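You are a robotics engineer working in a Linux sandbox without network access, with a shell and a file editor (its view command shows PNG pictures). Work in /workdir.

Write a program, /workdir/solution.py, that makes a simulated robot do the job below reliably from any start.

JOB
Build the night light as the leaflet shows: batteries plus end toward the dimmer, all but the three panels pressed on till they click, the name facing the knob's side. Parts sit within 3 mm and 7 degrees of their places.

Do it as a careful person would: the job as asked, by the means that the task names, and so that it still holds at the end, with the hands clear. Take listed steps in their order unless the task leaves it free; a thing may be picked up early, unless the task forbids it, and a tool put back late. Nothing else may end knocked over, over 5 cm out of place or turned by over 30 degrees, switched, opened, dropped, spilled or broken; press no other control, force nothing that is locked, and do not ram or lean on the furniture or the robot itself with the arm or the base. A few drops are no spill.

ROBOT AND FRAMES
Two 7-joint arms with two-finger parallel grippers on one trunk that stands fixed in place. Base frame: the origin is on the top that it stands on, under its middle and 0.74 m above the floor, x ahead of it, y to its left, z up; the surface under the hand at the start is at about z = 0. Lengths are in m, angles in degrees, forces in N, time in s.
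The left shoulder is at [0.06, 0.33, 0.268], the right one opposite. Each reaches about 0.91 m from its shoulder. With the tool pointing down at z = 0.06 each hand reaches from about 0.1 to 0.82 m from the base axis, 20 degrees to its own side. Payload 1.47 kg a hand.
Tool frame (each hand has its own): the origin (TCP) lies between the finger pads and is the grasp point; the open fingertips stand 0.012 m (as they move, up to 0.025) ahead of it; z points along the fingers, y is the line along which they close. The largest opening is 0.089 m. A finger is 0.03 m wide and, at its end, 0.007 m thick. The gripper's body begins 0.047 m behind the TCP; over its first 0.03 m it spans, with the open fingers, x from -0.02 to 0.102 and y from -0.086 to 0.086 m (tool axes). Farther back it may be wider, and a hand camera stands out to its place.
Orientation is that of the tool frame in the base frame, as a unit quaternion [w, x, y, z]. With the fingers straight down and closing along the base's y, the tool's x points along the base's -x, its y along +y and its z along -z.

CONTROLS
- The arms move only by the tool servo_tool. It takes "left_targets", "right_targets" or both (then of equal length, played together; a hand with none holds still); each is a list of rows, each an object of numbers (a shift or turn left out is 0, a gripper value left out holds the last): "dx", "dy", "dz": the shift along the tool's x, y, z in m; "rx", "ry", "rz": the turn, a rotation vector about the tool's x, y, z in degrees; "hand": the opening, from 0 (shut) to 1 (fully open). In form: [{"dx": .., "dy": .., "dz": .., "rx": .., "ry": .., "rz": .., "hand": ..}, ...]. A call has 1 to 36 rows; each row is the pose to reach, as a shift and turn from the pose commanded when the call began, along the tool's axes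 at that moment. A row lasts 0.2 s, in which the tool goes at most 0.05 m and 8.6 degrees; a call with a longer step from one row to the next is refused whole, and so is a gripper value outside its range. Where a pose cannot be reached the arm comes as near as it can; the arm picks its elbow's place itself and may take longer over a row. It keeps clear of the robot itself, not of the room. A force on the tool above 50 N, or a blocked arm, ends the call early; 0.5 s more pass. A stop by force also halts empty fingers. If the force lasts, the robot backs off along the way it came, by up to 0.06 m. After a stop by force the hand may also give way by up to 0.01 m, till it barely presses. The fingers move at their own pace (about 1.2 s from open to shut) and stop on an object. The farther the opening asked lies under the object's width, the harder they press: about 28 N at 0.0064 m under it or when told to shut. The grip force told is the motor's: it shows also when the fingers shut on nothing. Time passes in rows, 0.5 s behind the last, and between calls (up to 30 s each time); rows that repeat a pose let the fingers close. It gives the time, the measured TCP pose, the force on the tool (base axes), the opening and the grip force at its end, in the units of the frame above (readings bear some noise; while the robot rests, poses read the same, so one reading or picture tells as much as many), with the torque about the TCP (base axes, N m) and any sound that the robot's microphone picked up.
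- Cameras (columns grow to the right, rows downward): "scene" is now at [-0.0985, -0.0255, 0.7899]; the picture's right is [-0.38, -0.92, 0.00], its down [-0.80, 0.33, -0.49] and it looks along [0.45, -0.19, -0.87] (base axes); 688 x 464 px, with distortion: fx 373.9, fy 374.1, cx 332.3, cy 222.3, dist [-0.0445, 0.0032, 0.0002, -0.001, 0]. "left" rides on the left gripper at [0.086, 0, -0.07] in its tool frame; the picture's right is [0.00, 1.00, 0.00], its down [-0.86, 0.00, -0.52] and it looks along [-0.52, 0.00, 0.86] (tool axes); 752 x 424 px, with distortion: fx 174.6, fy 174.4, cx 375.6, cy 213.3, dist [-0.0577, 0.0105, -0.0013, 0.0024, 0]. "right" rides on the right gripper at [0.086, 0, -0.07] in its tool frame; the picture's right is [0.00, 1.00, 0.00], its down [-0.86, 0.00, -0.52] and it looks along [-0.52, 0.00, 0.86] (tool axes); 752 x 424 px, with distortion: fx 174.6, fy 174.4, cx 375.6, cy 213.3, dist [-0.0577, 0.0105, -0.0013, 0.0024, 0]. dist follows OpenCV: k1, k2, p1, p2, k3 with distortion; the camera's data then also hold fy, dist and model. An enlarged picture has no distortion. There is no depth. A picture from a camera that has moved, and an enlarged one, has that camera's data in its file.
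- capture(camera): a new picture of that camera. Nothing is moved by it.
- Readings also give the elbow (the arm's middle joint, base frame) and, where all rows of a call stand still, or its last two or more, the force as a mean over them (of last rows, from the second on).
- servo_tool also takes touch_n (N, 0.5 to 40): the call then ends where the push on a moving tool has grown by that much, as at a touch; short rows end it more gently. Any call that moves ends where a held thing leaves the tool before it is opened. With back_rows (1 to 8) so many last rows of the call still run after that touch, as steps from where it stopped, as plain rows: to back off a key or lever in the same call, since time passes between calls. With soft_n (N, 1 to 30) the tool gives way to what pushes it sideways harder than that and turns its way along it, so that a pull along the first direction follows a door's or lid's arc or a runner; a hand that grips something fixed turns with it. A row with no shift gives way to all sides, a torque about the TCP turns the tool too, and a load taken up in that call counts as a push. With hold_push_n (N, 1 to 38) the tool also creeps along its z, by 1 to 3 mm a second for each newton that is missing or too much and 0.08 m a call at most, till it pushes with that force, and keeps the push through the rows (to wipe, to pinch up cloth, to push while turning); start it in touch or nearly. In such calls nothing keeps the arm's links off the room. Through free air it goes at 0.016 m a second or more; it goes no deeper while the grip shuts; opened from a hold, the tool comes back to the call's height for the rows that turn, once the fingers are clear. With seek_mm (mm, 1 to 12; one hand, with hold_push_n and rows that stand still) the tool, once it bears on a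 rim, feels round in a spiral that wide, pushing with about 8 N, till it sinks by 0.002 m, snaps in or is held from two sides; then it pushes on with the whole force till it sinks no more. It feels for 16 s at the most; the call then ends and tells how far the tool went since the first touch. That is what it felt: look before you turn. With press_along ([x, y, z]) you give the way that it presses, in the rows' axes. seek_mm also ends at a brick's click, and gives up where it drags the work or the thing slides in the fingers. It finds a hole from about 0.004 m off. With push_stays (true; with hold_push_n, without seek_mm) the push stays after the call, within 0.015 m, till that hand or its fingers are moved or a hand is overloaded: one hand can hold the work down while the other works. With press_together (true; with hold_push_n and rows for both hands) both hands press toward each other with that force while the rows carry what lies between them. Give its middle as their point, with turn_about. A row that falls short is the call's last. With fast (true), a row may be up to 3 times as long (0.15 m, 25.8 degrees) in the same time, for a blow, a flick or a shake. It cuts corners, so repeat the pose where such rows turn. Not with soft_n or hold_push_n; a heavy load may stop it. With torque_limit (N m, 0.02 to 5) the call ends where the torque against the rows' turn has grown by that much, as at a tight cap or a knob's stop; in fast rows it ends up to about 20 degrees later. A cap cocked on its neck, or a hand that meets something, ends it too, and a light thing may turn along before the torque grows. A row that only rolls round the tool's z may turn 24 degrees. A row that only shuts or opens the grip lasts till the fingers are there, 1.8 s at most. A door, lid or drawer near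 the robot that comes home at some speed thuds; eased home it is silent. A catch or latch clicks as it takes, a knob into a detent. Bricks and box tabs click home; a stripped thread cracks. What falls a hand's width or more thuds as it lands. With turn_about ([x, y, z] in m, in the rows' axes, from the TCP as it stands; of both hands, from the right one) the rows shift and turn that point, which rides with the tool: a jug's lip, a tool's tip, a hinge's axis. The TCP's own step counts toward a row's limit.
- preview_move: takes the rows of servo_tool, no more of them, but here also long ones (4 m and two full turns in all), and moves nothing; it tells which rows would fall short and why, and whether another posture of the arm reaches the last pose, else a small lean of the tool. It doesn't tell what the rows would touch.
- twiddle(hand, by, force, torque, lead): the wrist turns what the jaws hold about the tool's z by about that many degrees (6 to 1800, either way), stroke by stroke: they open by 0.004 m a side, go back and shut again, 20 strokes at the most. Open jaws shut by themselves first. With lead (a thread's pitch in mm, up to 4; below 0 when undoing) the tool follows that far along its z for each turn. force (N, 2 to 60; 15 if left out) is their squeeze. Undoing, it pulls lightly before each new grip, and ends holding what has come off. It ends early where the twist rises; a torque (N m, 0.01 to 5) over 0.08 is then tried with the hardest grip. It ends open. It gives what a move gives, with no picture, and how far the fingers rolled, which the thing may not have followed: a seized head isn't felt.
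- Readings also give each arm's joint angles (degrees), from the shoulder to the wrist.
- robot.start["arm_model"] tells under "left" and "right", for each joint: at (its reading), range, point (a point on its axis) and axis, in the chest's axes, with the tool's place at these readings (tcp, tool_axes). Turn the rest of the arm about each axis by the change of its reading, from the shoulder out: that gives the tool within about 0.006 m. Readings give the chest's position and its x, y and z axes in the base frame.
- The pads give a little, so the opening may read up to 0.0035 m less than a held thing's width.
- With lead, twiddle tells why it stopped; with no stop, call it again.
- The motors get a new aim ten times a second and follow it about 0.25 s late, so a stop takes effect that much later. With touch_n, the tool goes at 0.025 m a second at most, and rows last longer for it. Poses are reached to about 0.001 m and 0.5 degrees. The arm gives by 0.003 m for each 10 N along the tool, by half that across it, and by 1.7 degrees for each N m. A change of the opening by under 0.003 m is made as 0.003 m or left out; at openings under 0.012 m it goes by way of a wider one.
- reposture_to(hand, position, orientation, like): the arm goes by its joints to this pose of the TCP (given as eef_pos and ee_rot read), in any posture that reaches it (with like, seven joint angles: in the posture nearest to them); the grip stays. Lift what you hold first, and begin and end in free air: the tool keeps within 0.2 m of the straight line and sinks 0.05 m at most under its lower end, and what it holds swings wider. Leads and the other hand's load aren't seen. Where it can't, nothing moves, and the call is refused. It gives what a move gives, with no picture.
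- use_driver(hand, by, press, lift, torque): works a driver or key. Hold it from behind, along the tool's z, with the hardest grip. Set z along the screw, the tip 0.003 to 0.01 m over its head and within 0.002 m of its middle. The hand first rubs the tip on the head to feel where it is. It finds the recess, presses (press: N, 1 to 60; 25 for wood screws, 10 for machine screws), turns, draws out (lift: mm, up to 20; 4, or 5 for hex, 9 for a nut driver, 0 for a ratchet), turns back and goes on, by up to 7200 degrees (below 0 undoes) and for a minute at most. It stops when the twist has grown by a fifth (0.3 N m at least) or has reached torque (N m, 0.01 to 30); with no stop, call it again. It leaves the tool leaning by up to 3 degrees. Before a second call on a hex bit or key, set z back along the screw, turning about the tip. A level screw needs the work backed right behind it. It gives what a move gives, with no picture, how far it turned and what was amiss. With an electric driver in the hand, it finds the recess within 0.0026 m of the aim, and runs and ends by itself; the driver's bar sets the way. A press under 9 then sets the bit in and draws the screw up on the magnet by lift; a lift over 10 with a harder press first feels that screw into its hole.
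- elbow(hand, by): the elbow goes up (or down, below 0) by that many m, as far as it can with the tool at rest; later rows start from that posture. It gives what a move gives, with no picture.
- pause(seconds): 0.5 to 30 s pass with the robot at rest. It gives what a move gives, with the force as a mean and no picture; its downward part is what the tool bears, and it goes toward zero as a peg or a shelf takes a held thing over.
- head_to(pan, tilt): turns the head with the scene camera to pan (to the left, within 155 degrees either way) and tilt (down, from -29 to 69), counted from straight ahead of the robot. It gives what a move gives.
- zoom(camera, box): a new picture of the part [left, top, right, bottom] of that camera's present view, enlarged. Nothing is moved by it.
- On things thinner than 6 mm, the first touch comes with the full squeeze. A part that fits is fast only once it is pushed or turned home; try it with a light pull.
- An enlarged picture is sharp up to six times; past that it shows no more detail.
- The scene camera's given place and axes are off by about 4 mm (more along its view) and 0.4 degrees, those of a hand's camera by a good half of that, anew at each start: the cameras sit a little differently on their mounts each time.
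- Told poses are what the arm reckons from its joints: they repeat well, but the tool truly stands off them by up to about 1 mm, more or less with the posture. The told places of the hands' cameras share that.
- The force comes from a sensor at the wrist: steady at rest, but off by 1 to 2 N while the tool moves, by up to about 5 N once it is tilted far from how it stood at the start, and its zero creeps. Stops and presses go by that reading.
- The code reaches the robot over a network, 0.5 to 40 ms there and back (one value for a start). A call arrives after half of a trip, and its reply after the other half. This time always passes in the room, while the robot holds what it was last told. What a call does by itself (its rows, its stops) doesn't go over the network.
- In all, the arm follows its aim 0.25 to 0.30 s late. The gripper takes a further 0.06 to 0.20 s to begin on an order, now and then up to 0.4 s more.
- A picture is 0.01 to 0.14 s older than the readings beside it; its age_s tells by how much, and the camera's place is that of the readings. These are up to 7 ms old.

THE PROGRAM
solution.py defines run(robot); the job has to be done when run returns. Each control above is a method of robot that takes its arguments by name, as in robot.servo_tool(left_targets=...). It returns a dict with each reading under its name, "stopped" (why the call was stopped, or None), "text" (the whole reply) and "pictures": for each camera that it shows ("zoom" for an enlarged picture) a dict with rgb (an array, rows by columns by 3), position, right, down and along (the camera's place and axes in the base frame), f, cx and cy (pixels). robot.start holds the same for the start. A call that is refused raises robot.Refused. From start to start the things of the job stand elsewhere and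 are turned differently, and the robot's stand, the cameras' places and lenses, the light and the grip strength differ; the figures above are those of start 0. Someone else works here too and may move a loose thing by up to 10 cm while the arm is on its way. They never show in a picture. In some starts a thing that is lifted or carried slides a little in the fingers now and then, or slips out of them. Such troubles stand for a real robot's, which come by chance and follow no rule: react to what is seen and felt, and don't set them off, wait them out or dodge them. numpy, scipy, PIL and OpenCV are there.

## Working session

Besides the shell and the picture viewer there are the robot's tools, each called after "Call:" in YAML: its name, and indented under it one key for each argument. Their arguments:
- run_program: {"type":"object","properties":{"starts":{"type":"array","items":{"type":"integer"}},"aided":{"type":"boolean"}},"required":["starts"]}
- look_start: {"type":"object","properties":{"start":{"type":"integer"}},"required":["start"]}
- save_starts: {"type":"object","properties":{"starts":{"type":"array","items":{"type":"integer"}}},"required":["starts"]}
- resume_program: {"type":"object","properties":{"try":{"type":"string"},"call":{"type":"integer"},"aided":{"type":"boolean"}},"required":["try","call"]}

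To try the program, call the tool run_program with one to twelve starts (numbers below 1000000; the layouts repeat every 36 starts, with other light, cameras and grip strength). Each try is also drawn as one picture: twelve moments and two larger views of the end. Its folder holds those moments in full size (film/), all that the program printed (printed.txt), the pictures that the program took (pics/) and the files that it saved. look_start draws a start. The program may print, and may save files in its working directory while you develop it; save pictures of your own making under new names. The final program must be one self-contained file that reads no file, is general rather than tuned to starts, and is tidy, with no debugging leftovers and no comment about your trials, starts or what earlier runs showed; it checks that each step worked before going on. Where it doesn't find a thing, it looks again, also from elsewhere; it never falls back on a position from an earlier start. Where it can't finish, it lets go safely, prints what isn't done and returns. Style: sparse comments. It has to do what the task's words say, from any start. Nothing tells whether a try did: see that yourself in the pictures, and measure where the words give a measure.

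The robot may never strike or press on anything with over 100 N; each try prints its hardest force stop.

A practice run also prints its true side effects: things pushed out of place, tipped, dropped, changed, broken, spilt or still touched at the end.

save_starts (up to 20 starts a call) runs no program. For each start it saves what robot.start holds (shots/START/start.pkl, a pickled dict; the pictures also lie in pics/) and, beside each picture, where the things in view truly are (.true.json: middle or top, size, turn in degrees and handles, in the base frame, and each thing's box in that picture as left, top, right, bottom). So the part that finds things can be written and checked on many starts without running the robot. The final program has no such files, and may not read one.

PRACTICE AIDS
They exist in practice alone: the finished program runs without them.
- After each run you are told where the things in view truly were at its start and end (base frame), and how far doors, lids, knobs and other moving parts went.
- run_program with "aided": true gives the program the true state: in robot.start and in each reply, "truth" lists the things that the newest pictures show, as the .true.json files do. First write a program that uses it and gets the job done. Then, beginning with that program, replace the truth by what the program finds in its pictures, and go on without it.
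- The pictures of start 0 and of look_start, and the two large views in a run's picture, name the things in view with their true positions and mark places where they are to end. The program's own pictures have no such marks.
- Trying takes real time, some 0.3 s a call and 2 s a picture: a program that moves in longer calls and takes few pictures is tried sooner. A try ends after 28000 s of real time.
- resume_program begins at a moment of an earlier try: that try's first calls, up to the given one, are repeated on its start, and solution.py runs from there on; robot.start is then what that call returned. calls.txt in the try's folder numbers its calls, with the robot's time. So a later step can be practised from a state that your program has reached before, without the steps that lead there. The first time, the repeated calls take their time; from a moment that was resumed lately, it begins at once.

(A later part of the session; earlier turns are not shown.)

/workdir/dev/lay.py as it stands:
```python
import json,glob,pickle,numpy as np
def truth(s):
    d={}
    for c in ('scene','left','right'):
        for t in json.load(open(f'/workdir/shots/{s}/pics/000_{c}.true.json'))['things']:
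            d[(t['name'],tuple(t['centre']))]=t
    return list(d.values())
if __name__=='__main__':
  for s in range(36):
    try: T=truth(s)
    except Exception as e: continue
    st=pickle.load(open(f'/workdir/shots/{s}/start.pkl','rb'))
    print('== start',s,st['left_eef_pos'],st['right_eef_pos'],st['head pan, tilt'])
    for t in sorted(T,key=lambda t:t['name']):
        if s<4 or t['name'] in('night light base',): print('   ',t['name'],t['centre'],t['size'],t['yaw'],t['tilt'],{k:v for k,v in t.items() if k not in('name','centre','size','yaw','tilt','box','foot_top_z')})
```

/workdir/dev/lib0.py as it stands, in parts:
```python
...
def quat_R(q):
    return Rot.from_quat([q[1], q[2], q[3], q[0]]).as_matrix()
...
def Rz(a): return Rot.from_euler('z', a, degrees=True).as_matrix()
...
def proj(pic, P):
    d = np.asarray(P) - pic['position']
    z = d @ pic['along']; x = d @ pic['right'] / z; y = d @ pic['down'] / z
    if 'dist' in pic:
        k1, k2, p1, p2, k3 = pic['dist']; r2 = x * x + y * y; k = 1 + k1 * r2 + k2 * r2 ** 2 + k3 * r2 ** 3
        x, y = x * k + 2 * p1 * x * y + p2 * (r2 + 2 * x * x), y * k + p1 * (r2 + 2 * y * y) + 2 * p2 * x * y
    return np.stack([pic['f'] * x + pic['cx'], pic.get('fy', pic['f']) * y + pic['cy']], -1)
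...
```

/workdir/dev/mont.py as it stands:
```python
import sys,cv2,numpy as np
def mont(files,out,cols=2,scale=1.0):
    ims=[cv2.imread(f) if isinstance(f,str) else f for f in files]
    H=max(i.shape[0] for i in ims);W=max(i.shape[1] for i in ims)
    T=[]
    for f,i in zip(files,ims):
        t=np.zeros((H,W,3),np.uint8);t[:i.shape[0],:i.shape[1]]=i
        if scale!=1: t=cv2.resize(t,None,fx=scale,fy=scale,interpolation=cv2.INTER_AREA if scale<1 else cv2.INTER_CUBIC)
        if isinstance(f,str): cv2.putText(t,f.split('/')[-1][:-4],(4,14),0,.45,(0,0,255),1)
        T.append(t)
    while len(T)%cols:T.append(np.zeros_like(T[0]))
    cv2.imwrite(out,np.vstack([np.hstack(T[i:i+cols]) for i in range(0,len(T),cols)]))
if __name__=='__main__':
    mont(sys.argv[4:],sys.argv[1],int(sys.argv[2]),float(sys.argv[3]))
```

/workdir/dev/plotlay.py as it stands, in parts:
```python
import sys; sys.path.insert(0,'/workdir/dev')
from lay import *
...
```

Call:
run_program:
  starts: [27]
  aided: true

```text
start 27: the program ran to its end; ended at 80 s after 94 calls; force stops 0; side effects: none; picture: runs/006_start27/film.png
truly, at the start (base frame, m): night light base middle [0.247, -0.062, 0.026], turned 77.0 degrees; yellow moon panel middle [0.471, -0.206, 0.046], turned -84.0 degrees; blue name panel middle [0.48, -0.3, 0.06], turned -84.0 degrees; pink star panel middle [0.464, -0.131, 0.046], turned -84.0 degrees; battery middle [0.114, 0.121, 0.013], turned -76.0 degrees; battery middle [0.162, 0.133, 0.013], turned -76.0 degrees; white light strip middle [0.392, 0.267, 0.007], turned 42.0 degrees; wooden cover middle [0.24, -0.252, 0.018], turned -6.0 degrees; dimmer knob middle [0.188, 0.361, 0.009], turned 169.0 degrees; leaflet middle [0.605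, 0.138, 0.133], turned -87.0 degrees; panel stand middle [0.473, -0.225, 0.009], turned -84.0 degrees; stock carton middle [0.65, 0.59, 0.04], turned -97.0 degrees
truly, at the end (base frame, m): night light base middle [0.247, -0.062, 0.026], turned 77.0 degrees; yellow moon panel middle [0.471, -0.206, 0.046], turned -84.0 degrees; blue name panel middle [0.48, -0.3, 0.06], turned -84.0 degrees; pink star panel middle [0.464, -0.131, 0.046], turned -84.0 degrees; battery middle [0.114, 0.121, 0.013], turned -76.0 degrees; battery middle [0.162, 0.133, 0.013], turned -76.0 degrees; white light strip middle [0.392, 0.267, 0.007], turned 42.0 degrees; wooden cover middle [0.24, -0.252, 0.018], turned -6.0 degrees; dimmer knob middle [0.188, 0.361, 0.009], turned 169.0 degrees; panel stand middle [0.473, -0.225, 0.009], turned -84.0 degrees; battery board middle [0.137, 0.127, 0.005], turned -76.0 degrees; pillar candle middle [0.65, -0.55, 0.055], turned -83.0 degrees

t=67.4 right pos [0.2005, -0.2486, 0.1282] F [0.1, 0.2, 0.2] M [-0.03, 0.01, 0.01] op 0.0888 0.0 stopped None []
cover1 [339. 134. 413. 289.] 2.67 times; it has an f, cx and cy of its own (421, 752, 3) 466.1 375.2 217.6
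t=71.2 right pos [0.231, -0.3378, 0.137] F [0.1, 0.2, 0.2] M [-0.04, 0.01, 0.0] op 0.0888 0.0 stopped None []
cover2 [253.  67. 506. 151.] 2.80 times; it has an f, cx and cy of its own (421, 752, 3) 489.1 367.2 517.5
t=72.3 right pos [0.2433, -0.2291, 0.103] F [0.1, 0.2, -0.1] M [-0.05, 0.01, 0.0] op 0.0888 0.0 stopped None []
cover3 [265. 189. 485. 260.] 3.33 times; it has an f, cx and cy of its own (421, 752, 3) 580.9 380.0 172.9
t=74.7 right pos [0.4442, -0.2088, 0.1885] F [0.4, -0.1, 0.2] M [0.01, 0.04, 0.01] op 0.0888 0.1 stopped None []
stand0 [280. 125. 504. 292.] 2.42 times; it has an f, cx and cy of its own (421, 752, 3) 422.9 336.2 224.3
t=76.7 right pos [0.5579, -0.2164, 0.1996] F [0.4, -0.1, -0.1] M [0.0, 0.05, 0.01] op 0.0888 0.0 stopped None []
stand1 [208.  74. 546. 149.] 2.08 times; it has an f, cx and cy of its own (421, 752, 3) 363.2 377.7 433.6
pink1 [424. 106. 506. 120.] 8.68 times; it has an f, cx and cy of its own (421, 752, 3) 1515.6 -426.5 1108.5
yell1 [367. 105. 426. 118.] 12.68 times; it has an f, cx and cy of its own (421, 752, 3) 2214.1 113.9 1540.3
blue1 [232. 104. 350. 120.] 5.94 times; it has an f, cx and cy of its own (421, 752, 3) 1036.4 907.2 838.7
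t=78.1 right pos [0.4328, -0.2292, 0.16] F [0.2, 0.2, -0.1] M [-0.04, 0.02, 0.01] op 0.0888 0.0 stopped None []
stand2 [234. 185. 517. 276.] 2.54 times; it has an f, cx and cy of its own (421, 752, 3) 444.0 378.9 164.8
pink2 [419. 202. 487. 250.] 8.74 times; it has an f, cx and cy of its own (421, 752, 3) 1525.8 -306.6 99.9
yell2 [368. 202. 419. 250.] 8.53 times; it has an f, cx and cy of its own (421, 752, 3) 1489.3 231.1 105.2
blue2 [256. 202. 353. 269.] 5.95 times; it has an f, cx and cy of its own (421, 752, 3) 1039.4 819.8 75.0
t=79.4 right pos [0.3399, -0.2393, 0.0902] F [0.1, -0.1, 0.1] M [0.02, 0.0, 0.0] op 0.0888 0.1 stopped None []
stand3 [187. 305. 571. 424.] 1.80 times; it has an f, cx and cy of its own (421, 752, 3) 314.1 376.0 -10.8
pink3 [428. 328. 524. 423.] 3.87 times; it has an f, cx and cy of its own (421, 752, 3) 675.0 -32.8 -457.9
yell3 [368. 329. 432. 423.] 3.88 times; it has an f, cx and cy of its own (421, 752, 3) 676.7 281.2 -457.7
blue3 [204. 326. 349. 424.] 3.63 times; it has an f, cx and cy of its own (421, 752, 3) 634.3 773.9 -422.1
```

```bash
cd /workdir/runs/006_start27; python3 ../../dev/mont.py ../../pics/m.png 3 0.9 base3.png base7.png base10.png base5_0.png base5_1.png base5_2.png base7_0.png base7_1.png base7_2.png bat0.png bat1.png bat3.png;  python3 ../../dev/mont.py ../../pics/m2.png 3 0.9 strip0.png strip1.png strip3.png knob0.png knob1.png cover1.png cover2.png cover3.png stand2.png pink2.png yell2.png blue2.png
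```

```text
(no output)
```

View /workdir/pics/m.png

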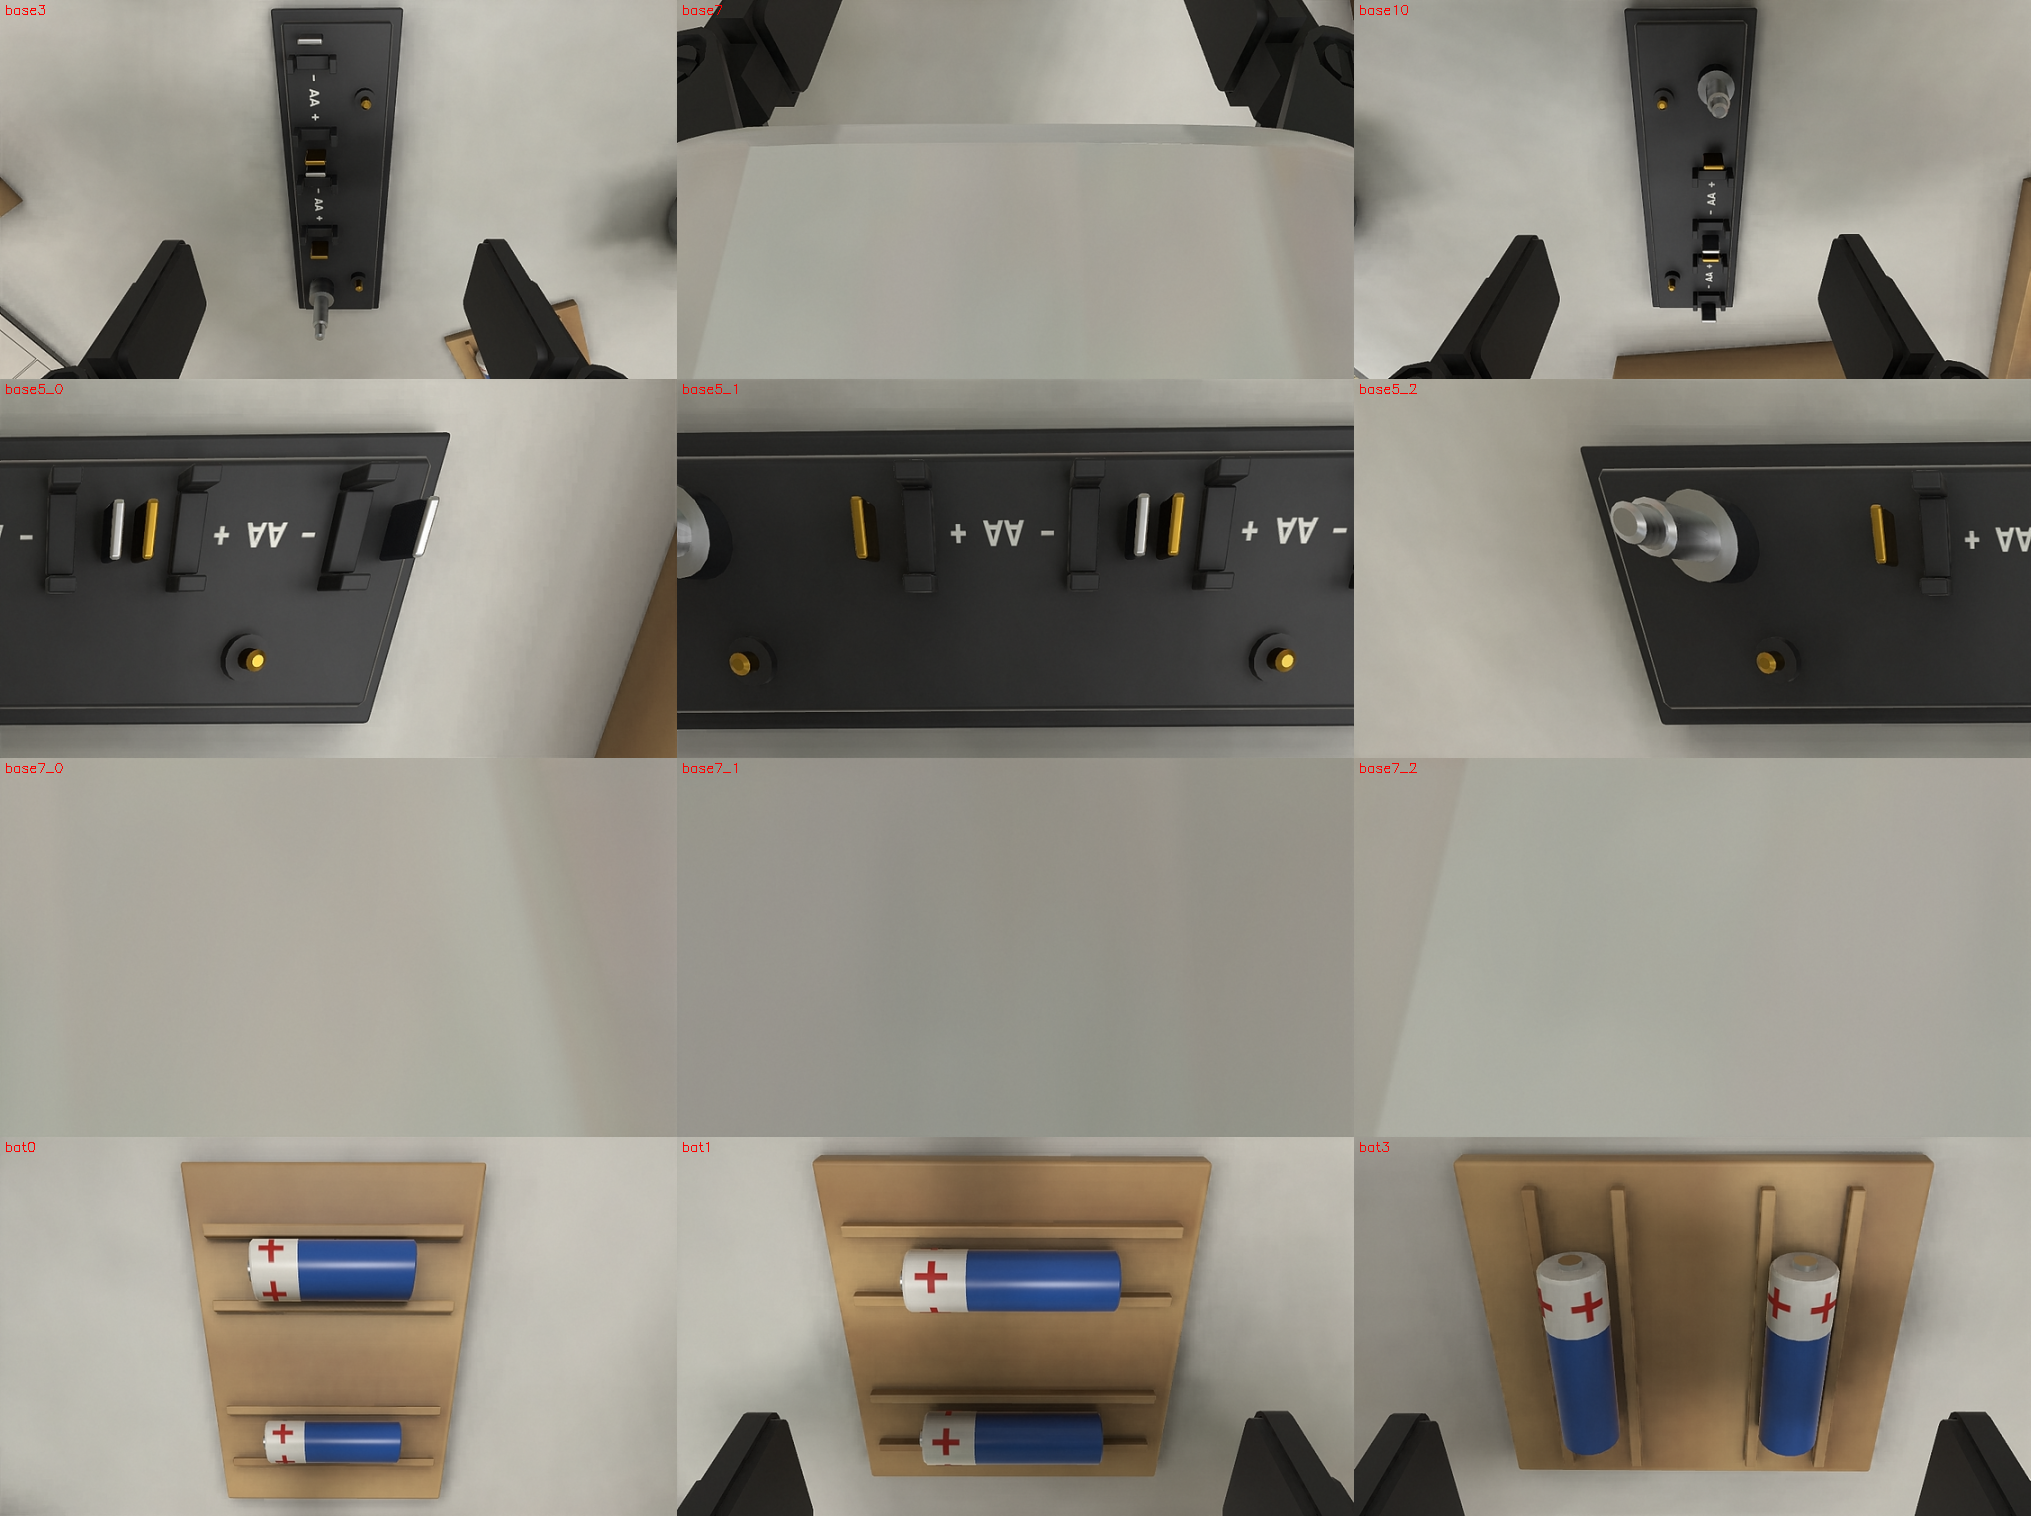

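View /workdir/pics/m2.png

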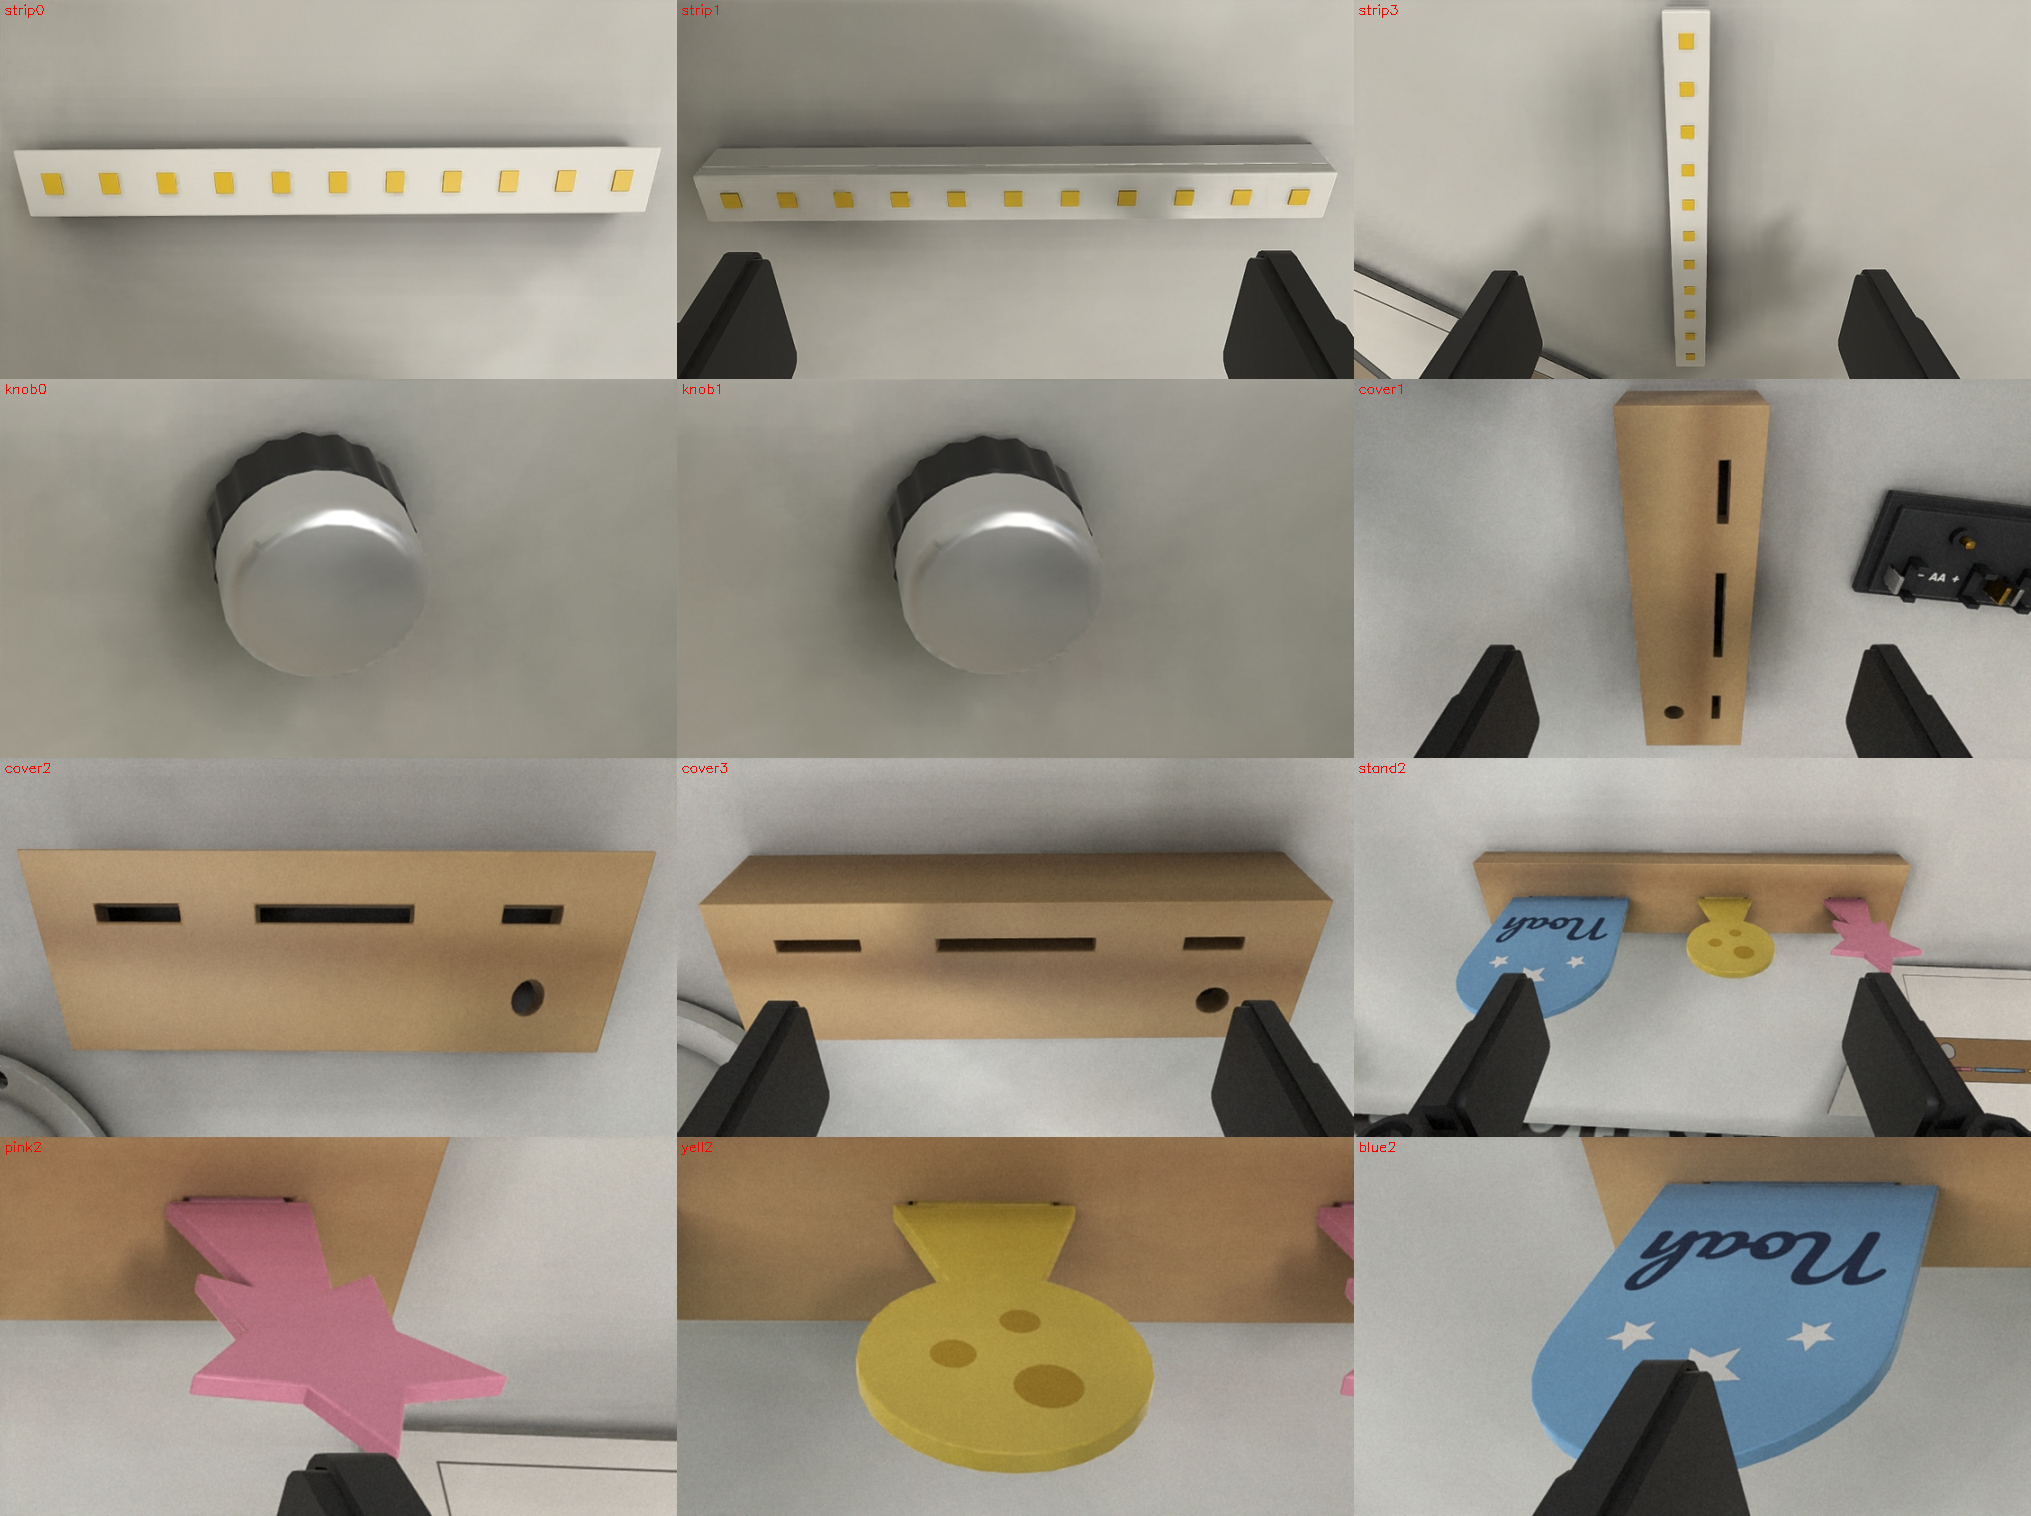

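```bash
cd /workdir; mkdir -p src; python3 - <<'E'
import pickle,numpy as np,sys
sys.path.insert(0,'dev')
from lib0 import *
np.set_printoptions(precision=4,suppress=True,linewidth=150)
for h in('left','right'):
    A=[]
    for s in range(36):
        st=pickle.load(open(f'shots/{s}/start.pkl','rb')); p=st['pictures'][h]
        R=np.array(st['arm_model'][h]['tool_axes']).T; Rq=quat_R(st[h+'_ee_rot'])
        A.append(np.r_[Rq.T@(p['position']-st[h+'_eef_pos']),Rq.T@p['along'],Rq.T@p['right'],p['f'],p['cx'],p['cy'], Rot.from_matrix(R.T@Rq).as_rotvec(degrees=True)])
    A=np.array(A);print(h,A.mean(0),'\n',A.std(0)); print(A[:4])
E
grep -A3 -E "^base[0-9] " runs/006_start27/printed.txt | grep "^t=" | cut -c1-60 | head -12
```

```text
left [  0.0855  -0.0001  -0.0704  -0.5168   0.0003   0.8561   0.       1.      -0.0003 174.6    375.6    213.3      0.0035  -0.0074   0.0037] 
 [0.0004 0.0004 0.0001 0.0009 0.0009 0.0005 0.0011 0.     0.0009 0.     0.     0.     0.0297 0.0318 0.0283]
[[  0.0851   0.0001  -0.0702  -0.5178   0.0019   0.8556   0.0014   1.      -0.0015 174.6    375.6    213.3      0.0402   0.0515   0.063 ]
 [  0.0857  -0.0005  -0.0702  -0.5164  -0.0008   0.8564  -0.0012   1.       0.0001 174.6    375.6    213.3      0.0172  -0.0057  -0.0115]
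 [  0.0858  -0.0005  -0.0703  -0.5171  -0.0006   0.8559  -0.001    1.       0.     174.6    375.6    213.3     -0.0115   0.0344  -0.0115]
 [  0.0861  -0.0004  -0.0703  -0.5184   0.0003   0.8551  -0.0021   1.      -0.0017 174.6    375.6    213.3      0.0229   0.      -0.0286]]
right [  0.0857  -0.0002  -0.0708  -0.517    0.0004   0.856    0.0001   1.      -0.0004 174.6    375.6    213.3      0.0035   0.008    0.0088] 
 [0.0007 0.0006 0.0002 0.0009 0.0009 0.0006 0.0013 0.     0.0009 0.     0.     0.     0.0263 0.0287 0.0358]
[[  0.0851  -0.0005  -0.071   -0.517    0.0013   0.856    0.0002   1.      -0.0014 174.6    375.6    213.3      0.0229  -0.0115  -0.0115]
 [  0.0864  -0.0002  -0.0705  -0.5171  -0.0016   0.8559  -0.0017   1.       0.0008 174.6    375.6    213.3     -0.0173   0.0458  -0.0229]
 [  0.0863   0.0001  -0.0705  -0.516    0.0002   0.8566  -0.0003   1.      -0.0005 174.6    375.6    213.3      0.0172  -0.0287   0.0229]
 [  0.0863   0.0005  -0.0709  -0.5176   0.0015   0.8556  -0.001    1.      -0.0023 174.6    375.6    213.3      0.0287  -0.0401   0.0458]]
t=12.9 left pos [0.2657, 0.0203, 0.1405] F [0.2, -0.3, -0.3]
t=14.8 left pos [0.2419, -0.0889, 0.1047] F [0.1, -0.1, -0.2
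t=16.6 left pos [0.2581, -0.0819, 0.0951] F [-0.1, 0.1, 0.0]
t=19.2 left pos [0.1624, -0.0426, 0.1096] F [-0.2, -0.4, -0.
t=27.8 left pos [0.2273, -0.1455, 0.1397] F [-0.1, 0.0, -0.2
t=28.9 left pos [0.253, -0.0332, 0.1037] F [0.3, -0.2, 0.0] 
t=31.9 left pos [0.1633, -0.0437, 0.19] F [0.3, -0.2, -0.5] 
```

```bash
cd /workdir; python3 - <<'E'
import pickle,numpy as np,sys,glob,os
sys.path.insert(0,'dev')
from lib0 import *
np.set_printoptions(precision=4,suppress=True,linewidth=150)
st=pickle.load(open(f'shots/27/start.pkl','rb'))
for h in('left','right'):
    p=st['pictures'][h];R=quat_R(st[h+'_ee_rot']);print(h,R.T@(p['position']-st[h+'_eef_pos']),R.T@p['along'],R.T@p['right'])
for f in sorted(glob.glob('runs/006_start27/*.pkl'),key=os.path.getmtime):
    p=pickle.load(open(f,'rb')); t,R=p['tcp']
    if '_' in os.path.basename(f): continue
    print(os.path.basename(f)[:-4].ljust(8),p['hand'],t,R.T@(p['position']-t)*1000,R.T@p['along'],R.T@p['right'],p['age_s'])
E
```

```text
left [ 0.0853 -0.0006 -0.0704] [-0.5151 -0.0002  0.8571] [-0.0006  1.     -0.0001]
right [ 0.0866 -0.0005 -0.0708] [-0.5168  0.0002  0.8561] [-0.0004  1.     -0.0004]
base0    left [ 0.3305 -0.0811  0.1096] [ 85.4496  -0.6081 -70.3424] [-0.5172 -0.0003  0.8559] [-0.0013  1.     -0.0006] 0.041
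base1    left [ 0.2386 -0.0669  0.1042] [ 85.6102  -0.5787 -70.5296] [-0.5158 -0.0007  0.8567] [-0.0018  1.     -0.0004] 0.022
base2    left [0.2657 0.0203 0.1405] [ 85.9392   0.038  -70.2418] [-0.5175  0.0008  0.8557] [-0.0011  1.     -0.0016] 0.038
base3    left [ 0.2419 -0.0889  0.1047] [ 86.1404  -0.4194 -70.4425] [-0.5174  0.0007  0.8558] [-0.0009  1.     -0.0015] 0.028
base4    left [ 0.2581 -0.0819  0.0951] [ 86.2131   0.4251 -70.3066] [-0.5195 -0.0012  0.8545] [-0.0014  1.      0.0006] 0.038
base5    left [ 0.1624 -0.0426  0.1096] [ 86.0518   0.6566 -70.386 ] [-0.5177 -0.0004  0.8555] [-0.0006  1.      0.0001] 0.03
base6    left [ 0.259  -0.0652  0.0854] [ 85.7041   0.4697 -70.3596] [-0.5183 -0.0017  0.8553] [-0.0006  1.      0.0017] 0.015
base7    left [ 0.4008 -0.0972  0.0852] [ 85.605    0.9321 -70.6556] [-0.5182 -0.0007  0.8552] [-0.0012  1.      0.0001] 0.044
base8    left [ 0.1621 -0.0421  0.1879] [ 85.9027   0.6286 -70.5315] [-0.5188 -0.0004  0.8549] [-0.001   1.0001 -0.0002] 0.031
base9    left [ 0.2273 -0.1455  0.1397] [ 84.8195   0.4821 -70.2203] [-0.5176 -0.0016  0.8556] [-0.0005  1.      0.0016] 0.018
base10   left [ 0.253  -0.0332  0.1037] [ 85.21     0.6344 -70.5945] [-0.5159 -0.0009  0.8567] [-0.0004  1.      0.0008] 0.045
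bat0     left [0.2199 0.1471 0.0959] [ 85.6523  -0.5556 -70.5082] [-0.5159  0.0001  0.8566] [-0.0014  1.     -0.0009] 0.024
bat1     left [0.1376 0.1281 0.0596] [ 85.6009  -0.7871 -70.4564] [-0.5148  0.001   0.8573] [ 0.0008  1.0001 -0.0008] 0.032
bat2     left [0.1198 0.1991 0.0939] [ 86.3367  -0.0779 -70.0852] [-0.5182  0.0011  0.8553] [-0.0002  0.9999 -0.0015] 0.013
bat3     left [0.1365 0.1275 0.0588] [ 86.2744   0.0036 -70.3524] [-0.5173 -0.0001  0.8558] [0.0002 1.     0.0004] 0.02
strip0   left [0.3344 0.3312 0.0957] [ 86.4478   0.3042 -70.2676] [-0.5206  0.0002  0.8537] [-0.0005  1.     -0.0005] 0.013
strip1   left [0.3911 0.2684 0.0593] [ 86.3393   0.4335 -70.2717] [-0.5195 -0.0001  0.8545] [-0.0011  0.9999 -0.0006] 0.027
strip2   left [0.4559 0.324  0.1073] [ 85.8588  -0.666  -70.178 ] [-0.516   0.0014  0.8566] [ 0.0001  0.9999 -0.0017] 0.041
strip3   left [0.3877 0.2635 0.0675] [ 85.6922  -0.7061 -70.8   ] [-0.5157  0.0009  0.8568] [-0.0009  1.     -0.0016] 0.025
knob0    left [0.2153 0.3728 0.0689] [ 86.2968  -0.2191 -70.3292] [-0.5184  0.0012  0.8551] [-0.0012  1.     -0.0022] 0.022
knob1    left [0.2144 0.3726 0.0689] [ 86.202    0.0758 -70.4311] [-0.5182  0.0008  0.8553] [-0.0019  1.     -0.0021] 0.037
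knob2    left [0.2144 0.3726 0.0689] [ 86.1181  -0.0491 -70.5325] [-0.5181  0.0011  0.8553] [-0.0019  1.     -0.0025] 0.028
cover0   right [ 0.3245 -0.2598  0.1682] [ 86.5586  -0.9541 -70.8881] [-0.5159  0.0015  0.8566] [-0.0008  1.     -0.0023] 0.026
cover1   right [ 0.2005 -0.2486  0.1282] [ 86.2543  -0.7346 -71.0312] [-0.5152 -0.0003  0.8571] [-0.0004  1.      0.0001] 0.044
cover2   right [ 0.231  -0.3378  0.137 ] [ 84.9508  -0.8493 -70.6619] [-0.5163 -0.0001  0.8564] [-0.0004  0.9999 -0.0001] 0.031
cover3   right [ 0.2433 -0.2291  0.103 ] [ 84.8781  -1.049  -71.1223] [-0.5159 -0.0002  0.8567] [0.0007 1.     0.0007] 0.015
stand0   right [ 0.4442 -0.2088  0.1885] [ 86.4838  -0.9231 -70.947 ] [-0.517   0.0011  0.8561] [ 0.0013  1.     -0.0006] 0.027
stand1   right [ 0.5579 -0.2164  0.1996] [ 86.7299  -0.6719 -70.9649] [-0.5164  0.0014  0.8563] [ 0.0012  0.9999 -0.0009] 0.03
pink1    right [ 0.5579 -0.2164  0.1996] [ 86.7303  -0.6716 -71.0649] [-0.5168  0.0015  0.8561] [ 0.0012  0.9999 -0.0011] 0.037
yell1    right [ 0.5579 -0.2164  0.1996] [ 86.8197  -0.5616 -71.1643] [-0.5169  0.0017  0.856 ] [ 0.0012  0.9999 -0.0013] 0.044
blue1    right [ 0.5579 -0.2164  0.1996] [ 86.8197  -0.5616 -71.1643] [-0.5169  0.0018  0.856 ] [ 0.0012  0.9999 -0.0013] 0.041
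stand2   right [ 0.4328 -0.2292  0.16  ] [ 86.5034  -0.4179 -70.7395] [-0.516   0.0004  0.8566] [-0.0001  1.     -0.0005] 0.042
pink2    right [ 0.4328 -0.2292  0.16  ] [ 86.5034  -0.4179 -70.7395] [-0.5154  0.0003  0.8569] [-0.0001  1.     -0.0004] 0.016
yell2    right [ 0.4328 -0.2292  0.16  ] [ 86.504   -0.4182 -70.6395] [-0.5151  0.0002  0.8571] [-0.0001  1.     -0.0004] 0.046
blue2    right [ 0.4328 -0.2292  0.16  ] [ 86.4046  -0.4286 -70.6389] [-0.5148  0.0003  0.8573] [-0.0001  1.     -0.0003] 0.019
stand3   right [ 0.3399 -0.2393  0.0902] [ 86.7075  -0.3837 -70.4231] [-0.5147  0.0008  0.8574] [-0.0015  1.     -0.0019] 0.027
pink3    right [ 0.3399 -0.2393  0.0902] [ 86.7174  -0.4831 -70.4193] [-0.5143  0.0007  0.8576] [-0.0015  1.     -0.0018] 0.034
yell3    right [ 0.3399 -0.2393  0.0902] [ 86.7174  -0.4831 -70.4193] [-0.5142  0.0007  0.8577] [-0.0015  1.     -0.0018] 0.04
blue3    right [ 0.3399 -0.2393  0.0902] [ 86.6239  -0.4937 -70.4532] [-0.5143  0.0007  0.8576] [-0.0015  1.     -0.0018] 0.037
```

```bash
cd /workdir
cat > dev/ortho.py <<'E'
import sys; sys.path.insert(0,'/workdir/dev')
from lib0 import *
def ortho(pic,c,R,lo,hi,res=0.0002,grid=True):
    xs=np.arange(lo[0],hi[0],res); ys=np.arange(hi[1],lo[1],-res)
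    X,Y=np.meshgrid(xs,ys); P=np.asarray(c)+np.stack([X,Y,0*X],-1)@R.T
    u=proj(pic,P).astype(np.float32)
    im=cv2.remap(pic['rgb'][:,:,::-1].copy(),u[...,0],u[...,1],cv2.INTER_CUBIC)
    im=(255*(im/255.)**0.7).astype(np.uint8)
    if grid:
        for x in range(int(np.ceil(lo[0]*100)),int(hi[0]*100)+1):
            i=int(round((x/100-lo[0])/res)); im[::6,min(i,im.shape[1]-1)]=(0,255,0); cv2.putText(im,str(x*10),(i+2,10),0,.35,(0,0,255))
        for y in range(int(np.ceil(lo[1]*100)),int(hi[1]*100)+1):
            i=int(round((hi[1]-y/100)/res)); im[min(i,im.shape[0]-1),::6]=(0,255,0); cv2.putText(im,str(y*10),(2,i-2),0,.35,(0,0,255))
    return im
L=lambda n,r='006_start27':pickle.load(open(f'/workdir/runs/{r}/{n}.pkl','rb'))
E
python3 - <<'E'
import sys; sys.path.insert(0,'/workdir/dev')
from ortho import *
ims=[ortho(L(n),[0.247,-0.062,0.008],Rz(77),(-.115,-.04),(.115,.04),.00015) for n in('base0','base5')]
ims.append(ortho(L('cover2'),[0.24,-0.252,0.036],Rz(-6),(-.115,-.04),(.115,.04),.00015))
cv2.imwrite('/workdir/pics/m.png',np.vstack(ims))
E
```

```text
(no output)
```

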